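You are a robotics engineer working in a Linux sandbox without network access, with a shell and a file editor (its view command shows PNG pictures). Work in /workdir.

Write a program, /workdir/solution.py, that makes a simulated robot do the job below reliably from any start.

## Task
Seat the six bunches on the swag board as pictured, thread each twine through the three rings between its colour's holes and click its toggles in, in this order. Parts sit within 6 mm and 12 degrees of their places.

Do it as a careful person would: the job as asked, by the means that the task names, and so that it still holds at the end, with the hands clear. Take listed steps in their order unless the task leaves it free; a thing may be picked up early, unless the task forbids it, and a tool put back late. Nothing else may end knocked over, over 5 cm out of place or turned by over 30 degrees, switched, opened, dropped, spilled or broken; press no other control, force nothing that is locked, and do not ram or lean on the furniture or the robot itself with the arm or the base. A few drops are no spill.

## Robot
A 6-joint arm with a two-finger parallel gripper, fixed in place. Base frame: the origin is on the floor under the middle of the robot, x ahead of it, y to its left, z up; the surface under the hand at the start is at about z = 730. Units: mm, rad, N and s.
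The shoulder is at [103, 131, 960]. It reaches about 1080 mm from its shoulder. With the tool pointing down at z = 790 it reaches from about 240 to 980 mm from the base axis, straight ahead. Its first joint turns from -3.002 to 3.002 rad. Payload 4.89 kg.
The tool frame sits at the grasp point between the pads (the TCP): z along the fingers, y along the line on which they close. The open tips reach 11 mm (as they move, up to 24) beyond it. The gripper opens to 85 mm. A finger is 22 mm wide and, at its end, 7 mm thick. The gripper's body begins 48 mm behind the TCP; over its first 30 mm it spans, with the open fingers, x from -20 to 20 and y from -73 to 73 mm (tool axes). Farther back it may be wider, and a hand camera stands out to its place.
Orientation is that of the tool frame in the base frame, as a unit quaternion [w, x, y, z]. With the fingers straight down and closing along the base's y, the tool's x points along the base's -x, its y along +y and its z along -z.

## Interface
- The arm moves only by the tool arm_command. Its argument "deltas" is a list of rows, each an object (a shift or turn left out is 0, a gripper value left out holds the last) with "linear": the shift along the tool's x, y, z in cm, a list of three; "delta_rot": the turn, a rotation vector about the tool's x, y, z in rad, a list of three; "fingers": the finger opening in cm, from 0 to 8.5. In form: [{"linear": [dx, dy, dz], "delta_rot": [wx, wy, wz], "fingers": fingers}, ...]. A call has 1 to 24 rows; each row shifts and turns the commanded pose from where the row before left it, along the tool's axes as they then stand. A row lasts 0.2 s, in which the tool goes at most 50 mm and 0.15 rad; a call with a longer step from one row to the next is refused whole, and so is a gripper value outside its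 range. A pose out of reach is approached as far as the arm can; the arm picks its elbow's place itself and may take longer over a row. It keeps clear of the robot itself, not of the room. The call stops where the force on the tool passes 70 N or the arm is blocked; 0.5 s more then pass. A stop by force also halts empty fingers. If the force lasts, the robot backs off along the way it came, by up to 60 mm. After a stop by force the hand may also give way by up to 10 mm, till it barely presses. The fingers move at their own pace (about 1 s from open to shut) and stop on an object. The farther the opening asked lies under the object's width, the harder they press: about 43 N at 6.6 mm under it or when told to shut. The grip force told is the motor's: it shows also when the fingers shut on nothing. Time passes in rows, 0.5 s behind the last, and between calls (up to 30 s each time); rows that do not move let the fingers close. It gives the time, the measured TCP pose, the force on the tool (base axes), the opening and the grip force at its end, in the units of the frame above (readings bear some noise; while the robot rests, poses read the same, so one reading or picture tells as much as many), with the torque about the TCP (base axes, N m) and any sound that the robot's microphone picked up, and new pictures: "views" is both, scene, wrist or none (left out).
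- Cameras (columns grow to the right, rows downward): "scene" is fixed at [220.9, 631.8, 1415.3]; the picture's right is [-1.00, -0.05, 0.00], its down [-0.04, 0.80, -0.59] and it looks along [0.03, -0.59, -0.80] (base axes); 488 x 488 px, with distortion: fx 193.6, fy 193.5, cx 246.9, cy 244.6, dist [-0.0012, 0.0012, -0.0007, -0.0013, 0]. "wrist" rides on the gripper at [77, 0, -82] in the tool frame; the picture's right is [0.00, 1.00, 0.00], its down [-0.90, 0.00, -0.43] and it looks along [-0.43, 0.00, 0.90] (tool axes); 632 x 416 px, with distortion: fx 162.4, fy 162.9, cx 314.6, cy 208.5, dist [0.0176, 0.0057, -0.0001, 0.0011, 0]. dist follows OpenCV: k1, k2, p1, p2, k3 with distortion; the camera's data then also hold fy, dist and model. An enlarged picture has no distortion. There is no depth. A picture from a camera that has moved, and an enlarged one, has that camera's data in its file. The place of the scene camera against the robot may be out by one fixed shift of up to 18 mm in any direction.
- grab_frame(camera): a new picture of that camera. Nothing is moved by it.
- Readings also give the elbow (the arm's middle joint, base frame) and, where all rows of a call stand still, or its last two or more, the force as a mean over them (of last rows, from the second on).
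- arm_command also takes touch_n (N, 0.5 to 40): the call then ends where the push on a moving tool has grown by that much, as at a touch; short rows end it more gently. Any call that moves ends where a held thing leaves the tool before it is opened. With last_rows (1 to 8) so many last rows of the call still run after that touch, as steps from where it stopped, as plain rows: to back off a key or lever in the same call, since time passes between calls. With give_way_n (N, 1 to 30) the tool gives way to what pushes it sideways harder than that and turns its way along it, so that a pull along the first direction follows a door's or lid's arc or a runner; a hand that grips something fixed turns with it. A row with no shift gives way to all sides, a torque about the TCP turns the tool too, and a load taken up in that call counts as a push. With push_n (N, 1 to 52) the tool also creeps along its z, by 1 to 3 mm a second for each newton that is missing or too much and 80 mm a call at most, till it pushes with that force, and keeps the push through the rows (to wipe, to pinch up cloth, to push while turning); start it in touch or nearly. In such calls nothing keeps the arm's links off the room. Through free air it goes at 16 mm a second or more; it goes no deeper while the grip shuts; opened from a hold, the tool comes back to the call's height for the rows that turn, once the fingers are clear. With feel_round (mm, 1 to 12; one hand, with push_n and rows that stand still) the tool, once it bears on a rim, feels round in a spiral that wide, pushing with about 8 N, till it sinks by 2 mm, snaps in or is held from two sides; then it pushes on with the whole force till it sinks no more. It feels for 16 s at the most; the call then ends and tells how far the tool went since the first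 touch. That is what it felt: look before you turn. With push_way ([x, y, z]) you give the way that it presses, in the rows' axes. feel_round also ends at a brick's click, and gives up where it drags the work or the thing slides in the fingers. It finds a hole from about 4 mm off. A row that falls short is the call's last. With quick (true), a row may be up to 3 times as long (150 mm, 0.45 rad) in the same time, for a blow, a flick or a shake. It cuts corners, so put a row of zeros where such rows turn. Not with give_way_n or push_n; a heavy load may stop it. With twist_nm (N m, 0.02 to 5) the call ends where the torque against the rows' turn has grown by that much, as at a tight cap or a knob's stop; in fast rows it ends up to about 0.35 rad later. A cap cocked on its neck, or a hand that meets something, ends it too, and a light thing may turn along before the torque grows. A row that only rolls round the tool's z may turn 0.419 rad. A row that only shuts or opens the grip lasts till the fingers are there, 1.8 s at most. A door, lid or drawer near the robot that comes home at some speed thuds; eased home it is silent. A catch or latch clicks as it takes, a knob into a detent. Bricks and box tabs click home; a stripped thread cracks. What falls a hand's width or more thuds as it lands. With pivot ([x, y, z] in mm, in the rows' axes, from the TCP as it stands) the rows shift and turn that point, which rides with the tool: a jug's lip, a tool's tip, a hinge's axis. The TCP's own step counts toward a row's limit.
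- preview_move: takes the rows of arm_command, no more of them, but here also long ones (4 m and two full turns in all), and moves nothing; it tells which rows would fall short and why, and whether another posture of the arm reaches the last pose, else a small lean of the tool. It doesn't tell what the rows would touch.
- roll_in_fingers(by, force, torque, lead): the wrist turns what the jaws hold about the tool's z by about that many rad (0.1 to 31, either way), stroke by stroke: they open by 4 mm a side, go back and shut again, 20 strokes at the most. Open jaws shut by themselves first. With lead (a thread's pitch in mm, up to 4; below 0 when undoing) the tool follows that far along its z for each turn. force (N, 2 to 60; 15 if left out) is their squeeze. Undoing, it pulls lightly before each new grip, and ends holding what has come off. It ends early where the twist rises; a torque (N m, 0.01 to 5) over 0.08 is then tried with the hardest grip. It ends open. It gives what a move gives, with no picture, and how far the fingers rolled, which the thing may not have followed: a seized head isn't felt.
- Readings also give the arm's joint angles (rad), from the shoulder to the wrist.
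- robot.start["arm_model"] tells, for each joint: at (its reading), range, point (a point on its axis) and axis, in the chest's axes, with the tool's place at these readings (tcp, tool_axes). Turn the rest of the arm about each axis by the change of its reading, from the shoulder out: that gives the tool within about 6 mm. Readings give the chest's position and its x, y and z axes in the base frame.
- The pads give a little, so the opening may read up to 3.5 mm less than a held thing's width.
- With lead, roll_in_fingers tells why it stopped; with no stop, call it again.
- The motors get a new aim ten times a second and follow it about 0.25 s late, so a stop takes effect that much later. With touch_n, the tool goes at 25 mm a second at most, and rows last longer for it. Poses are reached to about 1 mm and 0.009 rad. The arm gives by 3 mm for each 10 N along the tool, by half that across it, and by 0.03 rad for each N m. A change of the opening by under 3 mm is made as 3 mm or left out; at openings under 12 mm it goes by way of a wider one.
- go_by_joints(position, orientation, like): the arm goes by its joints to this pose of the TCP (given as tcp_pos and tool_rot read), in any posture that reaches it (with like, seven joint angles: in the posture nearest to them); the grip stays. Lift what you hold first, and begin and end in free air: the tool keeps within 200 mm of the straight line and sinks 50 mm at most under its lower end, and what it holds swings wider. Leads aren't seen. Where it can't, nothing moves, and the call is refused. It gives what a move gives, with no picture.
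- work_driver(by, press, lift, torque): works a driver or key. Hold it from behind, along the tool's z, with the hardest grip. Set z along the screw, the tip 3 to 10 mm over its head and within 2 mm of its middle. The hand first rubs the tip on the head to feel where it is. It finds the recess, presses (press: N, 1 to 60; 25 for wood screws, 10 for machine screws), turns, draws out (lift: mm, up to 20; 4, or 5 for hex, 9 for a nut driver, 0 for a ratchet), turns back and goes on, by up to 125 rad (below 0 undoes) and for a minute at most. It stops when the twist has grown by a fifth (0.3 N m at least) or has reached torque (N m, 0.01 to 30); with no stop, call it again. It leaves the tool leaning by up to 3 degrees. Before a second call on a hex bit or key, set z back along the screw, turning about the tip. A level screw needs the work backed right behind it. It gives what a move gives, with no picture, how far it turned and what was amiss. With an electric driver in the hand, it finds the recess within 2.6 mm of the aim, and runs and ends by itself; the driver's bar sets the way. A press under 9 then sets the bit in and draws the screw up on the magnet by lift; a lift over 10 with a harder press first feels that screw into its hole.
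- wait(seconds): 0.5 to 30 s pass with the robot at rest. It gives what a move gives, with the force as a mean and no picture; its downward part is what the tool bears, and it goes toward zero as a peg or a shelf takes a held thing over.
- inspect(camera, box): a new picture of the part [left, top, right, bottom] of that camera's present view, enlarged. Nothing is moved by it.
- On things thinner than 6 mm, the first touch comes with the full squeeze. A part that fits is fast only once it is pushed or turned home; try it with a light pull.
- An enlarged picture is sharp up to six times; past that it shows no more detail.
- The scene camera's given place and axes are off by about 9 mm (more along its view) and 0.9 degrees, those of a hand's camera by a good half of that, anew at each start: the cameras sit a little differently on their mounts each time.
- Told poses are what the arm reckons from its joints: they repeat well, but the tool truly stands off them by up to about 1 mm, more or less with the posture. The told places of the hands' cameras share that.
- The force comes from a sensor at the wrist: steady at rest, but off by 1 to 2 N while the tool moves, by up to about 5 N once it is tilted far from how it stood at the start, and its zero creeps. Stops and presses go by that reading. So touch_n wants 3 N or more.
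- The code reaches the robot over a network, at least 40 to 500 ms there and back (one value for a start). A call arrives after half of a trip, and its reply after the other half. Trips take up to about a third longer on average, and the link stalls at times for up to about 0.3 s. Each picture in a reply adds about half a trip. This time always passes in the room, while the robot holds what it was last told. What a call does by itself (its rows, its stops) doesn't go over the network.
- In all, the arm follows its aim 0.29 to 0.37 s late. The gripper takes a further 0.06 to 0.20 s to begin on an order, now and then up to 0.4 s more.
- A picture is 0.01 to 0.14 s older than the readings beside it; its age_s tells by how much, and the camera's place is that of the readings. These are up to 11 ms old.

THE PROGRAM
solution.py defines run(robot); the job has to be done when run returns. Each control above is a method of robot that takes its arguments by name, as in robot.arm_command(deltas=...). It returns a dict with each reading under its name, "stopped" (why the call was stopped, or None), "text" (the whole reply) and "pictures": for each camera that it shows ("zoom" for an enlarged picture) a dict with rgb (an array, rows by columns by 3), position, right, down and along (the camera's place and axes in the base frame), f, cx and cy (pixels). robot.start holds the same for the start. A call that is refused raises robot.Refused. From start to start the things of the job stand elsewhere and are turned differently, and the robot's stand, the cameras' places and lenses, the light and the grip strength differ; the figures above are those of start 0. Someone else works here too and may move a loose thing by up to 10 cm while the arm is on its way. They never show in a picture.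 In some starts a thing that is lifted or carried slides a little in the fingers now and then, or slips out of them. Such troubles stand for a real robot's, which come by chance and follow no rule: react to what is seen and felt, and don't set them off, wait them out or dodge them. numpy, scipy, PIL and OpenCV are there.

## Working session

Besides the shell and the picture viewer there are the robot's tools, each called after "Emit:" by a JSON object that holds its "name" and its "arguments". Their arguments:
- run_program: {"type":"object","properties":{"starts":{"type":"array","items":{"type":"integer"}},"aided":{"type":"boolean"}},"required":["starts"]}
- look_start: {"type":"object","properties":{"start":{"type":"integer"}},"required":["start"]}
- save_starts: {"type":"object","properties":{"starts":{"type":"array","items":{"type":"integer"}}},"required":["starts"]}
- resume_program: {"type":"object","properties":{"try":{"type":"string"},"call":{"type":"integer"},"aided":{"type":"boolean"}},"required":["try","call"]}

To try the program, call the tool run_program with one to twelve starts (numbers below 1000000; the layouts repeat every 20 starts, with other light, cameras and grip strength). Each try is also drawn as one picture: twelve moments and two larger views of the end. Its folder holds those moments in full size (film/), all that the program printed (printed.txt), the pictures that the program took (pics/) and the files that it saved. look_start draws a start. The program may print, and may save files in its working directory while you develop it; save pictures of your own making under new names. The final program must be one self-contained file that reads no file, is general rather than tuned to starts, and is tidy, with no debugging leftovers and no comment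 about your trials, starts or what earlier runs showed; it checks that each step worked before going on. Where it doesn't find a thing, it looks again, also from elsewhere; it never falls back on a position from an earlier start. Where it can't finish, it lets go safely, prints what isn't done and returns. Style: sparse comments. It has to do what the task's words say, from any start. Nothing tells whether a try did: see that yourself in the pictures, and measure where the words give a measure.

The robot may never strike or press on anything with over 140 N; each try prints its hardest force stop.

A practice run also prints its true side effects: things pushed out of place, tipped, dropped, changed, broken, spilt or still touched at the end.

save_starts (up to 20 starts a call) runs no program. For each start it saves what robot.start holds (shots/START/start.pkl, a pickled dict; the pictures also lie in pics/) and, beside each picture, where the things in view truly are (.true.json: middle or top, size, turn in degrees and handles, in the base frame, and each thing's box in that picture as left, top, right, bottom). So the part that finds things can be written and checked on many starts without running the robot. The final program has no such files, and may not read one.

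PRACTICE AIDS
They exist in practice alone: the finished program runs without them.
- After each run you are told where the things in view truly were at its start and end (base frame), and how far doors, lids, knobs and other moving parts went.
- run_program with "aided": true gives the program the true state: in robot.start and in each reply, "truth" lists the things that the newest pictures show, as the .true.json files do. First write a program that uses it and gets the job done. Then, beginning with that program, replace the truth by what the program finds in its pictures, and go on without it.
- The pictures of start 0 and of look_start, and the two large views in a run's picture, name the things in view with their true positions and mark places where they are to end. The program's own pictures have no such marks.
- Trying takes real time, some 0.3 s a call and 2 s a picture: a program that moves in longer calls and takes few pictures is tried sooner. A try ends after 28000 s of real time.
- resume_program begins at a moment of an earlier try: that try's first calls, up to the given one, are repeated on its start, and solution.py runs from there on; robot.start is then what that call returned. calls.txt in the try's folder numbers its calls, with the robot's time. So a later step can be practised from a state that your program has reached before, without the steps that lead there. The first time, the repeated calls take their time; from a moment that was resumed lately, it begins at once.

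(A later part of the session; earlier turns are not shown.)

```bash
cd /workdir && sed -n 620,1220p solution.py
```

```text
def lying_flat(toggle):
    """The toggle set square on the board or on the rail, or None if it does not lie so."""
    for floor in (floor_under(toggle.middle), RAIL_TOP):
        # Twine close beside a toggle makes it seem higher, and on the open board nothing could hold it up.
        leeway = 7.0 if floor == 0 and toggle.middle[1] < RAILS[1][2] - 20 else 3.5
        if -2.5 < toggle.middle[2] - floor - TOGGLE_FLAT < leeway and abs(toggle.pitch) < 0.14:
            return Part((*toggle.middle[:2], floor + TOGGLE_FLAT, 0, 0, toggle.yaw), toggle.score)
    return None


def end_for_end(toggle):
    """The same body with its pin where the twine is."""
    return Part((*toggle.at((FACE + REAR, 0, 0)), -toggle.roll, -toggle.pitch, toggle.yaw + np.pi), toggle.score)


def toggle_at_spot(views, evidence, spot):
    """The toggle near a spot seen in the first view, whatever its height and direction."""
    match = ToggleMatch(views, evidence, spot)
    ray = (views[0].eye - spot) / (views[0].eye - spot)[2]
    places = vec(*[(*(spot + ray * (z - spot[2]) + along * vec(np.cos(yaw), np.sin(yaw), 0)), 0, pitch, yaw)
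                   for z, pitch in ((floor_under(spot) + 6.5, 0), (12, -0.4), (12, 0.4), (17, -0.8), (17, 0.8),
                                    (21, 0), (31, -1.5))
                   for yaw in np.radians(np.arange(0, 360, 15)) for along in (-7, 0, 7)])
    first = fit_toggle(match, places[np.argmax(match(places))])
    second = fit_toggle(match, end_for_end(first).place, 2.0)
    toggle = max(first, second, key=lambda part: match(part.place[None])[0] + 2 * match.sense(part.place))
    if flat := lying_flat(toggle):
        return Part(search(match, flat.place, vec(1, 1, 0, 0, 0, 0.05), 6, 60)[0], toggle.score)
    return toggle


# ---------------------------------------------------------------- the arm

WRIST_LENGTH, WRIST_ASIDE, WRIST_LINK = 242.0, 134.0, 100.0
TWIST_LIMIT = 3.0
FOREARM_HEIGHT = 92.0


class Pose:
    """Where the middle of the shut fingertips is, and how the tool is turned (see pointing_down)."""

    def __init__(self, tip, yaw, tilt=0.0, roll=0.0):
        self.tip, self.angles = np.array(tip, float), vec(yaw, tilt, roll)
        self.axes = pointing_down(yaw, tilt, roll)
        self.tcp = self.tip - TIP * self.axes[:, 2]

    @classmethod
    def of(cls, tip, axes):
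        yaw = heading(np.cross(UP, axes[:, 1]))
        rest = pointing_down(yaw).T @ axes
        return cls(tip, yaw, np.arctan2(rest[0, 2], rest[0, 0]), np.arctan2(rest[2, 1], rest[1, 1]))

    @classmethod
    def viewing(cls, target, distance, yaw, slant=0.0, tilt=0.0, roll=0.0):
        """The camera is that far from the target; a positive slant puts it toward the fingers in the picture."""
        axes = pointing_down(yaw, tilt, roll)
        eye = target - distance * axes @ vec(-np.sin(slant), 0, np.cos(slant))
        return cls(eye + axes @ (TIP * UP - CAMERA_IN_TOOL), yaw, tilt, roll)

    def at(self, tip):
        return Pose(tip, *self.angles)

    def shifted(self, shift):
        return self.at(self.tip + shift)

    def at_height(self, z):
        return self.at(vec(self.tip[0], self.tip[1], z))

    def at_least(self, z):
        return self.at_height(max(self.tip[2], z))

    def is_near(self, other):
        return np.linalg.norm(self.tip - other.tip) < 1.5 and np.abs(self.axes - other.axes).max() < 0.03

    def to_tool(self, points):
        return (points - self.tip) @ self.axes

    def from_tool(self, points):
        return self.tip + points @ self.axes.T

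    def hand(self, opening):
        """The gripper as convex solids."""
        gap, solids = opening / 2, []
        for side in (-1, 1):
            pad = box_corners((-11.3, 11.3), (gap - 0.3, gap + 7.5), (0.3, -38))
            back = np.vstack([box_corners((-9, 9), (gap + 5, gap + 13), (-10,)),
                              box_corners((-14, 14), (gap + 3, gap + 22), (-40,))])
            links = np.vstack([box_corners((-20, 20), (gap - 1, gap + 36), (-36,)),
                               box_corners((-22, 22), (0, 75), (-85,))])
            solids += [self.from_tool(part * vec(1, side, 1)) for part in (pad, back, links)]
        return solids


class Arm:
    def __init__(self, robot):
        self.robot, self.frame, self.mount = robot, Frame(), np.zeros(6)
        self.lens = robot.start["pictures"]["wrist"]
        self.shoulder = np.array(robot.start["arm_model"]["point"][0], float)
        self.snaps = 0
        self.read(robot.start)
        self.aim = self.pose

    def read(self, reply):
        self.reply = reply
        w, x, y, z = reply["tool_rot"]
        axes = self.frame.axes.T @ Rotation.from_quat([x, y, z, w]).as_matrix()
        self.pose = Pose.of(self.frame.from_base(reply["tcp_pos"]) + TIP * axes[:, 2], axes)
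        self.force = np.array(reply["force"]) @ self.frame.axes
        self.opening = reply["opening"]
        self.snaps += any(line.startswith("heard") and "snap" in line for line in reply["text"].splitlines())
        return reply

    def use_frame(self, frame):
        tip, (yaw, tilt, roll) = self.frame.to_base(self.aim.tip), self.aim.angles
        self.aim = Pose(frame.from_base(tip), yaw + self.frame.yaw - frame.yaw, tilt, roll)
        self.frame = frame
        self.read(self.reply)

    def wrist(self, pose):
        """The middle of the wrist, and the direction from there to the forearm's end."""
        middle = pose.tcp - WRIST_LENGTH * pose.axes[:, 2]
        x, y, _ = middle - self.frame.from_base(self.shoulder)
        pan = np.arctan2(y, x) - np.arcsin(min(WRIST_ASIDE / np.hypot(x, y), 1))
        return middle, unit(np.cross(vec(-np.sin(pan), np.cos(pan), 0), pose.axes[:, 2]))

    def twist(self, pose):
        """How far the last joint is from the middle of its range."""
        inward = self.wrist(pose)[1] @ pose.axes
        return float(np.arctan2(inward[1], inward[0]))

    def in_range(self, pose):
        twist = self.twist(pose)
        return Pose(pose.tip, pose.angles[0] - twist + np.clip(twist, -TWIST_LIMIT, TWIST_LIMIT), *pose.angles[1:])

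    def can(self, *goals):
        """Whether the arm can go through the goals with its forearm well above the work."""
        if any(middle[2] + WRIST_LINK * inward[2] < FOREARM_HEIGHT for middle, inward in map(self.wrist, goals)):
            return False
        rows = self.rows(self.route(goals, 250.0, 0.55))
        return len(rows) <= 24 and "short" not in self.robot.preview_move(deltas=rows)["text"]

    def path(self, start, goal, step, turn_step):
        change = goal.angles - start.angles
        twisted = self.twist(goal) - self.twist(start)
        change[0] = twisted + wrap(change[0] - twisted)
        way = np.linalg.norm(goal.tip - start.tip) + TIP * np.abs(change[1:]).sum()
        way += TIP * abs(change[0]) * max(np.abs(start.angles[1:]).sum(), np.abs(goal.angles[1:]).sum())
        count = int(np.ceil(max(way / step, np.abs(change).sum() / turn_step, 1)))
        return [Pose(start.tip + (goal.tip - start.tip) * share, *(start.angles + change * share))
                for share in np.arange(1, count + 1) / count]

    def route(self, goals, step, turn_step):
        poses = [self.aim]
        for goal in goals:
            poses += self.path(poses[-1], goal, step, turn_step)
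        return poses

    @staticmethod
    def rows(poses):
        return [{"linear": ((b.tcp - a.tcp) @ a.axes / 10).tolist(), "delta_rot": rotvec_of(a.axes.T @ b.axes).tolist()}
                for a, b in zip(poses, poses[1:])]

    def move(self, *goals, step=40.0, turn_step=0.14, fingers=None, **options):
        """Go through the goals; True if the tool got there without being stopped."""
        poses = self.route(goals, step, turn_step)
        rows = self.rows(poses) + ([] if options else [{}])
        if fingers is not None:
            rows[0]["fingers"] = fingers / 10
        for first in range(0, len(rows), 24):
            reply = self.read(self.robot.arm_command(deltas=rows[first:first + 24], **options))
            aim = poses[min(first + 24, len(poses) - 1)]
            off, tilted = self.pose.tip - aim.tip, rotvec_of(self.pose.axes @ aim.axes.T)
            if reply["stopped"] or np.linalg.norm(off) > 3.5 or np.linalg.norm(tilted) > 0.04:
                pressing = not reply["stopped"] and np.linalg.norm(self.force) > 7
                self.aim = aim if pressing else self.pose
                return False
        self.aim = Pose.of(aim.tip + 0.5 * off, turn(0.3 * tilted) @ aim.axes)
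        return True

    def ease_off(self, height):
        """Bring the tool up and upright; where the arm has come too near to itself, by way of a step aside."""
        steps = [length * level(yaw) for length in (25, 60) for yaw in np.radians(np.arange(0, 360, 45))]
        for aside in (np.zeros(3), *steps):
            raised = self.aim.at_least(height).shifted(aside)
            upright = Pose(raised.tip, raised.angles[0])
            if self.can(raised, upright):
                self.move(raised, upright, step=15)
                return

    def feel_round(self, way):
        """Push that way and feel round in a spiral till the held thing sinks in."""
        self.read(self.robot.arm_command(deltas=[{}], push_n=8, feel_round=5, push_way=(way @ self.aim.axes).tolist()))
        self.aim = self.pose

    def set_fingers(self, opening):
        self.read(self.robot.arm_command(deltas=[{"fingers": opening / 10}]))
        return self.opening

    def camera(self):
        """A view without a picture, for where the hand camera now stands."""
        start = self.robot.start
        w, x, y, z = start["tool_rot"]
        change = self.frame.axes @ self.pose.axes @ Rotation.from_quat([x, y, z, w]).as_matrix().T
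        moved = {name: change @ self.lens[name] for name in ("right", "down", "along")}
        moved["position"] = self.frame.to_base(self.pose.tcp) + change @ (self.lens["position"] - start["tcp_pos"])
        return View({**self.lens, **moved}, self.frame, self.mount)

    def look(self, points=None, margin=0.0):
        """The hand camera's picture, enlarged to the given points and a margin round them."""
        if points is None:
            return self.view_of(self.robot.grab_frame(camera="wrist")["pictures"]["wrist"])
        points = np.atleast_2d(points)
        pixels = self.camera().project(np.vstack([points + margin * side for side in SIX_WAYS]))
        size = np.array(self.lens["rgb"].shape[1::-1], float)
        low, high = np.clip(pixels.min(0), 0, size), np.clip(pixels.max(0), 0, size)
        half = size / 2 * np.clip(((high - low) / size).max(), 1 / 6, 1)
        middle = np.clip((low + high) / 2, half, size - half)
        box = [int(round(value)) for value in (*(middle - half), *(middle + half))]
        return self.view_of(self.robot.inspect(camera="wrist", box=box)["pictures"]["zoom"])

    def view_of(self, picture):
        return View(picture, self.frame, self.mount, self.pose.hand(self.opening))


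# ---------------------------------------------------------------- room for the hand

# Each finger as boxes: half width, thickness, and from where to where behind its tip.
FINGER_BOXES = vec((11, 6.6, 0, 38), (9.5, 12, 5.8, 21), (9.5, 13.4, 8.5, 21), (13.5, 19, 21, 30),
                   (14, 25, 30, 40), (19.5, 33, 40, 55), (20, 45, 55, 70))
# The gripper's body, the wrist and the camera, as (low, high) corners about the fingertips.
BODY_BOXES = vec(((-20, -68, -102), (20, 68, -70)), ((-42, -45, -300), (42, 45, -102)),
                 ((45, -40, -130), (100, 40, -92)))
# Fingertips that reach less far below a toggle's axis may ride up over its facets or off its pin.
BODY_DEPTH, PIN_DEPTH = 3.7, 4.5
BLOCKS = (*RAILS, (-BOARD_HALF[0], BOARD_HALF[0], -BOARD_HALF[1], BOARD_HALF[1], 0.0))


def hand_boxes(opening):
    gap = opening / 2
    finger = vec(*[((-half, gap, -far), (half, gap + thick, -near)) for half, thick, near, far in FINGER_BOXES])
    return np.vstack([finger, np.sort(finger * vec(1, -1, 1), axis=1), BODY_BOXES])


def box_distance(points, low, high):
    beyond = np.maximum(low - points, points - high)
    return np.sqrt((np.maximum(beyond, 0) ** 2).sum(-1)) + np.minimum(beyond.max(-1), 0)


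def ground_distance(points):
    """How far points are from the table, the board and its rails."""
    blocks = [box_distance(points, vec(u0, v0, -50), vec(u1, v1, top)) for u0, u1, v0, v1, top in BLOCKS]
    return np.min([points[..., 2] + BOARD_THICKNESS, *blocks], axis=0)


def edge_balls():
    edges = []
    for u0, u1, v0, v1, top in BLOCKS:
        edges += [(u, v, top, 0) for u in np.arange(u0, u1, 2.0) for v in (v0, v1)]
        edges += [(u, v, top, 0) for v in np.arange(v0, v1, 2.0) for u in (u0, u1)]
    return vec(*edges)


def balls_of(part, balls):
    return np.c_[part.at(balls[:, :3]), balls[:, 3]]


EDGE_BALLS = edge_balls()
BUNCH_BALLS = vec(*[(*point, RING_TUBE) for point in RING_CIRCLE],
                  *[(x, 7 * np.sin(a), 7 * np.cos(a) - 8.7, 1.6) for x in (-25, -21.7, -18.5)
                    for a in np.radians(np.arange(-100, 101, 20))],
                  *[(x, 0, -8.7, 5.9) for x in range(-60, -28, 4)],
                  *[(x, y, 0, 18.5) for x, y in ((-78, 0), (-92, -17), (-92, 17), (-108, -17), (-108, 0), (-108, 17))])
TOGGLE_BALLS = vec(*[(x, 0, 0, TOGGLE_RIDGE) for x in range(-10, 20, 4)])
PIN_BALLS = vec(*[(x, 0, 0, PIN_RADIUS) for x in (16, 19, 22)])
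TOGGLE_SKIN = np.c_[prism(*[(x, TOGGLE_RIDGE) for x in np.linspace(SHOULDER, FACE, 7)], (FACE, 5.0)), np.zeros(48)]


def clearances(poses, opening, balls):
    """For each pose, the least distance of the hand from the board, its rails and the balls (u, v, z, radius)."""
    tips, axes = np.float32([pose.tip for pose in poses]), np.float32([pose.axes for pose in poses])
    balls = np.vstack([EDGE_BALLS, balls])
    apart = np.linalg.norm(balls[:, :3] - tips.mean(0), axis=1)
    boxes = np.float32(hand_boxes(opening))
    corners = np.vstack([box_corners(*box.T) for box in boxes])
    least = ground_distance(tips[:, None] + corners @ axes.transpose(0, 2, 1)).min(1)
    spread = np.linalg.norm(tips - tips.mean(0), axis=1).max()
    for low, high in boxes:
        near = np.float32(balls[apart - balls[:, 3] < np.linalg.norm(np.maximum(-low, high)) + spread + 5])
        if len(near):
            local = (near[:, :3] - tips[:, None]) @ axes
            least = np.minimum(least, (box_distance(local, low, high) - near[:, 3]).min(1))
    return least


class Hold:
    """How a part sits between the fingers: its middle in the tool, and the tool's tilt when it is level."""

    def __init__(self, pose, part):
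        self.offset = pose.to_tool(part.middle) * vec(1, 0, 1)
        axis = part.axis @ pose.axes
        self.sign = 1 if axis[0] > 0 else -1
        self.lean = np.arctan2(self.sign * axis[2], self.sign * axis[0])

    def pose(self, middle, yaw, pitch=0.0):
        pose = Pose((0, 0, 0), yaw + np.pi * (self.sign < 0), self.lean + self.sign * pitch)
        return pose.at(middle - pose.axes @ self.offset)

    def part(self, pose):
        axis = pose.axes @ (self.sign * vec(np.cos(self.lean), 0, np.sin(self.lean)))
        yaw = pose.angles[0] + np.pi * (self.sign < 0)
        level = rot_z(yaw).T @ axis
        if abs(level[1]) > 0.05:
            return Part((*pose.from_tool(self.offset), 0, np.arcsin(axis[2]), heading(axis)))
        return Part((*pose.from_tool(self.offset), 0, np.arctan2(level[2], level[0]), yaw))


def toggle_grips(toggle, by_pin, balls):
    """Ways to take a toggle by its pin or its body, best first, each as (merit, clearance, pose, opening)."""
    first, last = (FACE, PIN_END) if by_pin else (SHOULDER, FACE)
    line = toggle.at([(x, 0, 0) for x in np.linspace(first + 0.5, last - 0.5, 20)])
    stations = FACE + FINGER_HALF_WIDTH + vec(1.5, 3, 4.5) if by_pin else vec(-14, -8, 2, 12, 18)
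    poses, merits = [], []
    for roll in np.radians(np.arange(-32, 33, 8)):
        for slant in np.radians((-36, -24, -12, 0, 12, 24, 36)):
            axes = spin(roll, toggle.pitch, toggle.yaw) @ np.diag([1.0, -1.0, -1.0]) @ rot_y(slant)
            if axes[2, 2] > -0.78:
                continue
            for station in stations:
                overhang = np.sign(station - (first + last) / 2) * (by_pin or abs(station) > 5)
                edge = station - FINGER_HALF_WIDTH * overhang
                for depth in (1.0, 1.8, 2.5, 3.2, 4.0, 5.0, 6.0) if by_pin else (1.0, 2.5, 4.0, 6.0):
                    pose = Pose.of(toggle.at((edge, 0, 0)) + axes @ vec(station - edge, 0, depth), axes)
                    local = pose.to_tool(line)
                    inside = np.minimum(-local[:, 2], FINGER_HALF_WIDTH - np.abs(local[:, 0]))
                    length = np.clip(inside, 0, 3).mean() / 3 * (last - first)
                    if length > 4:
                        poses.append(pose)
                        reach = -local[inside > 0, 2].mean() if by_pin else depth
                        shallow = max((PIN_DEPTH if by_pin else BODY_DEPTH) - reach, 0)
                        merits.append(0.35 * min(length, 7) + 3 * axes[2, 2] ** 2 - 3 - shallow)
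    if not poses:
        return []
    opening, shut = (12.0, 2 * PIN_RADIUS) if by_pin else (20.0, 2 * TOGGLE_FLAT)
    room = clearances(poses, opening, np.vstack([balls, balls_of(toggle, TOGGLE_SKIN)]) if by_pin else balls)
    room = np.minimum(room, clearances(poses, shut, balls) + 1)
    return sorted(((merit + min(gap, 2.5), gap, pose, opening) for merit, gap, pose in zip(merits, room, poses)),
                  key=lambda grip: -grip[0])


def room_gained(toggle, along, shift, balls):
    """About how much farther from the rails and the balls a toggle gets when it is shifted at a point of its length."""
    def room(line):
        rails = [box_distance(line[:, :2], vec(u0, v0), vec(u1, v1)) for u0, u1, v0, v1, _ in RAILS]
        others = (np.linalg.norm(balls[:, :3] - line[:, None], axis=2) - balls[:, 3]).min(1)
        return min(np.min(rails), 25) + np.minimum(others, 40).mean()

    stations = vec(-14, 4, 23)
    before = toggle.middle + np.outer(stations, toggle.axis)
    swing = np.outer((stations - along) * (along - 3) / 500, shift - shift @ toggle.axis * toggle.axis)
    return 3 * (room(before + (shift + swing) / 3) - room(before))


def toggle_strokes(toggle, balls, urge):
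    """Short strokes of the shut fingertips that push a toggle or drag it by its top, as (merit, start, end)."""
    faces = ((0, FINGER_HALF_WIDTH, 4.5), (np.pi / 2, FINGER_THICKNESS, 8.5))
    starts, ends, gains = [], [], []
    for (along, radius), yaw, length in product(((-8, TOGGLE_RIDGE), (9, TOGGLE_RIDGE), (22, PIN_RADIUS)),
                                                np.radians(np.arange(0, 360, 30)), (10, 16)):
        point, way, across = toggle.at((along, 0, 0)), level(yaw), level(yaw + np.pi / 2)
        gain = room_gained(toggle, along, (length - 4) * way, balls)
        for (turned, ahead, wide), aside in product(faces, (0, -1, 1)):
            beside, top = radius + ahead + 2, radius + 1.1
            for behind, rise, sink, effect in ((beside, -0.35 * radius, 0, 1), (beside, 0.4 * radius, 0, 0.8),
                                               (ahead - 3, top, 4, 0.6), (2 - ahead, top, 4, 0.3)):
                starts.append(Pose(point - behind * way + aside * wide * across + rise * UP, yaw + turned))
                ends.append(starts[-1].shifted(length * way - sink * UP))
                gains.append(effect * (gain + urge) - 0.7 * abs(aside))
    own = balls_of(toggle, np.vstack([TOGGLE_SKIN, PIN_BALLS]))
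    gaps = np.minimum(clearances(starts, 0, np.vstack([balls, own])), clearances(ends, 0, balls))
    return list(zip(vec(*gains) + 10 * np.minimum(gaps, 0.8), starts, ends))


# ---------------------------------------------------------------- measuring the board

TO_RAIL = np.pi / 2


def locate_board(arm):
    """Find the board, then measure it and the hand camera's mounting on the four discs."""
    views = [View(picture, Frame()) for picture in arm.robot.start["pictures"].values()]
    for attempt in range(4):
        for guess in board_guesses(views):
            arm.use_frame(guess)
            arm.move(Pose((40 * attempt, 0, 230 + 30 * attempt), TO_RAIL), fingers=30)
            ends = vec((-470, HOLE_V, RAIL_TOP), (0, HOLE_V, RAIL_TOP), (470, HOLE_V, RAIL_TOP))
            frame = frame_from_discs([arm.look(ends[:2], 60), arm.look(ends[1:], 60)], guess)
            if frame is not None:
                arm.use_frame(frame)
                if measure_board(arm):
                    return
            views.append(View(arm.look().picture, Frame()))
        views.append(View(arm.robot.grab_frame(camera="scene")["pictures"]["scene"], Frame()))
    raise Failed("the swag board was not found")


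def measure_board(arm):
    middle = vec(0, HOLE_V, RAIL_TOP)
    stations = [((1, 2), Pose.viewing(middle, 250, TO_RAIL)),
                ((0,), Pose.viewing(hole_place(0), 160, TO_RAIL)),
                ((1, 2), Pose.viewing(middle, 175, 0.15, 0.2, -0.45)),
                ((1, 2), Pose.viewing(middle, 150, TO_RAIL, -0.2)),
                ((1, 2), Pose.viewing(middle, 175, np.pi - 0.15, 0.2, -0.45)),
                ((3,), Pose.viewing(hole_place(3), 160, TO_RAIL))]
    sightings = []
    for holes, station in stations:
        arm.move(station)
        view = arm.look([hole_place(hole) for hole in holes], 28)
        for hole in holes:
            sightings += [(view.picture, hole, rim) for place, rim in find_discs(view, HOLES[hole][0])
                          if np.linalg.norm(place - hole_place(hole)) < 25]
    if len(sightings) < 8 or not {0, 3} & {hole for _, hole, _ in sightings}:
        return False
    frame, mount, misfit = calibrate(sightings, arm.frame)
    if misfit > 0.6:
        return False
    arm.mount = mount
    arm.use_frame(frame)
    return True


# ---------------------------------------------------------------- the job

CRUISE = 66.0
SEAT_HEIGHT = 17.8
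STEEP = np.radians(52)
CHANNEL_MIDDLE = (RAILS[0][2] + RAILS[1][3]) / 2
REST_SHORT = 5.2
GRIP_WIDTHS = {"ring": (3.0, 7.0), "stem": (8.0, 18.5), "body": (11.5, 16.5), "pin": (4.5, 7.5), "twine": (0.4, 5.0)}
# The room asked for the fingers; where a toggle lies tight, they may brush a rail.
CLEAR, BRUSHING = 0.2, -1.0
# Scores of a toggle's fit: one that needs no further look, and the least that will do.
SURE, LIKELY = 0.72, 0.4
TOGGLE_SECTIONS = vec((REAR, 4.0), (SHOULDER, TOGGLE_FLAT), (FACE, TOGGLE_FLAT), (PIN_END, PIN_RADIUS))
# For each twine: the hole of the toggle that leads, that of the other, and its bunches in the order of threading.
TWINES = {"red": (1, 0, ("teal", "white", "red")), "blue": (2, 3, ("black", "purple", "green"))}


def apart(a, b):
    return float(np.linalg.norm((a - b)[:2]))


def seat_of(name):
    return Part((SLOTS[list(LEAVES).index(name)], SEAT_V, SEAT_HEIGHT, 0, 0, TO_RAIL))


def is_seated(name, bunch):
    off = bunch.place - seat_of(name).place
    off[3:] = np.degrees(wrap(off[3:]))
    return bool((np.abs(off - vec(0, 0.8, 0, 0, 0, 0)) < (2.5, 3.0, 2.2, 12, 4.5, 5)).all())


def side_of(hole):
    return np.sign(HOLES[hole][1])


def twin_of(hole):
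    return next(other for other in range(len(HOLES)) if other != hole and HOLES[other][0] == HOLES[hole][0])


def standing_in(hole, lift=0.0):
    return Part((*(hole_place(hole) + (FACE + lift) * UP), 0, -np.pi / 2, 0))


def crossing(toggle, ring):
    """Where along its length a toggle passes through a ring, or None."""
    normal = ring.axes[:, 1]
    if abs(toggle.axis @ normal) < 0.4:
        return None
    along = (ring.middle - toggle.middle) @ normal / (toggle.axis @ normal)
    inside = np.linalg.norm(toggle.at((along, 0, 0)) - ring.middle) < RING_RADIUS - 2
    return along if inside and REAR - 3 < along < PIN_END + 3 else None


class Job:
    def __init__(self, robot):
        self.arm = Arm(robot)
        self.random = np.random.default_rng(0)
        self.overview = []
        self.last_tried, self.vain_tries = np.full(3, np.inf), 0
        self.missed_grips, self.layings = 0, Counter()
        self.bunches, self.toggles = {}, {}
        self.seated, self.threaded, self.clicked = set(), set(), set()

    @property
    def rings(self):
        return list(self.bunches.values())

    # ------------------------------------------------------------ moving and looking

    def obstacles(self, but=None):
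        return np.vstack([np.zeros((0, 4))]
                         + [balls_of(part, BUNCH_BALLS) for name, part in self.bunches.items() if name != but]
                         + [balls_of(part, TOGGLE_BALLS) for hole, part in self.toggles.items() if hole != but])

    def way_to(self, goal, height=CRUISE - 4):
        """Up, upright, across and down."""
        aim = self.arm.aim
        way = [aim]
        for pose in (aim.at_least(44), Pose(aim.at_least(height).tip, aim.angles[0]), goal.at_least(height)):
            if not pose.is_near(way[-1]) and not pose.is_near(goal):
                way.append(pose)
        return way[1:] + [goal]

    def can_reach(self, goal):
        return self.arm.can(*self.way_to(self.arm.in_range(goal)))

    def go(self, goal, fingers=None):
        arm = self.arm
        goal = arm.in_range(goal)
        if arm.move(*self.way_to(goal), fingers=fingers) or apart(arm.aim.tip, goal.tip) < 8 and arm.move(goal):
            return True
        arm.ease_off(CRUISE)
        over_board = Pose(((arm.aim.tip[0] + goal.tip[0]) / 2, 0, CRUISE + 50), TO_RAIL)
        arm.move(*self.way_to(over_board, CRUISE + 30), fingers=fingers)
        return arm.move(*self.way_to(goal, CRUISE + 30))

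    def look_at(self, target, yaw, aside, margin, distance=160.0):
        pose = Pose.viewing(target + aside * level(yaw + np.pi / 2), distance, yaw, 0.12)
        self.go(pose.at_least(CRUISE), fingers=26)
        return self.arm.look(target, margin)

    def survey(self, shift=0.0):
        self.overview = []
        for side in (-1, 1):
            self.go(Pose((side * (210 + shift), -100 + shift, 200), TO_RAIL), fingers=26)
            self.overview.append(self.arm.look(box_corners((-side * 30, side * 480), (-250, 180), (0,))))

    def measure_board_again(self):
        """The board lies loose and may have been pushed a little."""
        self.go(Pose((0, 0, 160), TO_RAIL), fingers=30)
        measure_board(self.arm)

    def take(self, part, grip, opening, widths, still_there):
        """Close the fingers on a part; how it is then held, or None."""
        arm = self.arm
        grip = arm.in_range(grip)
        closing = grip.axes[:, 1]
        back = unit(UP - closing[2] * closing)
        above = grip.shifted(back * max(30, 48 - grip.tip[2]) / back[2])
        if not self.go(above, fingers=opening) or not still_there(arm.look(part.middle, 40)):
            return None
        arm.move(grip, step=5, touch_n=4)
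        if np.linalg.norm(arm.pose.tip - grip.tip) < 2.2:
            if widths[0] < arm.set_fingers(0) < widths[1]:
                return Hold(arm.pose, part)
            arm.set_fingers(opening)
        arm.move(above, step=12)
        return None

    def carry(self, *goals, **options):
        """Move with a part in the fingers; False if it was lost or the move was stopped."""
        width = self.arm.opening
        return self.arm.move(*map(self.arm.in_range, goals), **options) and abs(self.arm.opening - width) < 2.5

    def release(self, opening):
        arm = self.arm
        arm.set_fingers(opening)
        back = -arm.aim.axes[:, 2]
        clear = arm.aim.shifted(back * np.clip((50 - arm.aim.tip[2]) / back[2], 30, 55))
        arm.move(clear if arm.can(clear) else arm.aim.at_height(clear.tip[2]), step=12)

    # ------------------------------------------------------------ the bunches

    def measure_bunch(self, name, guess):
        target = guess.at((-18, 0, 0))
        yaw = guess.yaw + np.pi * (abs(self.arm.twist(Pose(guess.middle, guess.yaw))) > 2.2)
        views = [self.look_at(target, yaw, aside, 48) for aside in (-70, 70)]
        starts = ((guess, 6.0), (guess, 2.5), (fit_bunch(views, guess, 2.5, level=True), 1.2))
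        bunch = max((fit_bunch(views, start, reach) for start, reach in starts), key=lambda part: part.score)
        mistaken = any(np.linalg.norm(bunch.middle - self.bunches[other].middle) < 12 for other in self.seated - {name})
        return bunch if bunch.score > 0.5 and not mistaken else None

    def leaf_spots(self, name):
        spots = [(share * (1 if (np.abs(spot[:2]) < BOARD_HALF).all() else 0.45), spot)
                 for share, spot in find_leaves(self.overview, name)
                 if all(apart(spot, seat_of(other).at(LEAF_OFFSET)) > 40 for other in self.seated - {name})]
        return [spot for _, spot in sorted(spots, key=lambda pair: -pair[0])]

    def bunch_at(self, name, spot):
        """The bunch of that colour whose leaves lie near a spot, or None."""
        views = []
        for yaw in (TO_RAIL, -TO_RAIL):
            views.append(self.look_at(spot, yaw, 35, 125, 200.0))
            shares = {other: find_leaves(views, other, spot - 70, spot + 70)[:1] for other in LEAVES}
            if not shares[name]:
                return None
            share, leaves = shares[name][0]
            if any(found and found[0][0] > share and apart(found[0][1], leaves) < 25 for found in shares.values()):
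                return None
            guess = level_bunch_round(views[-1], leaves)
```

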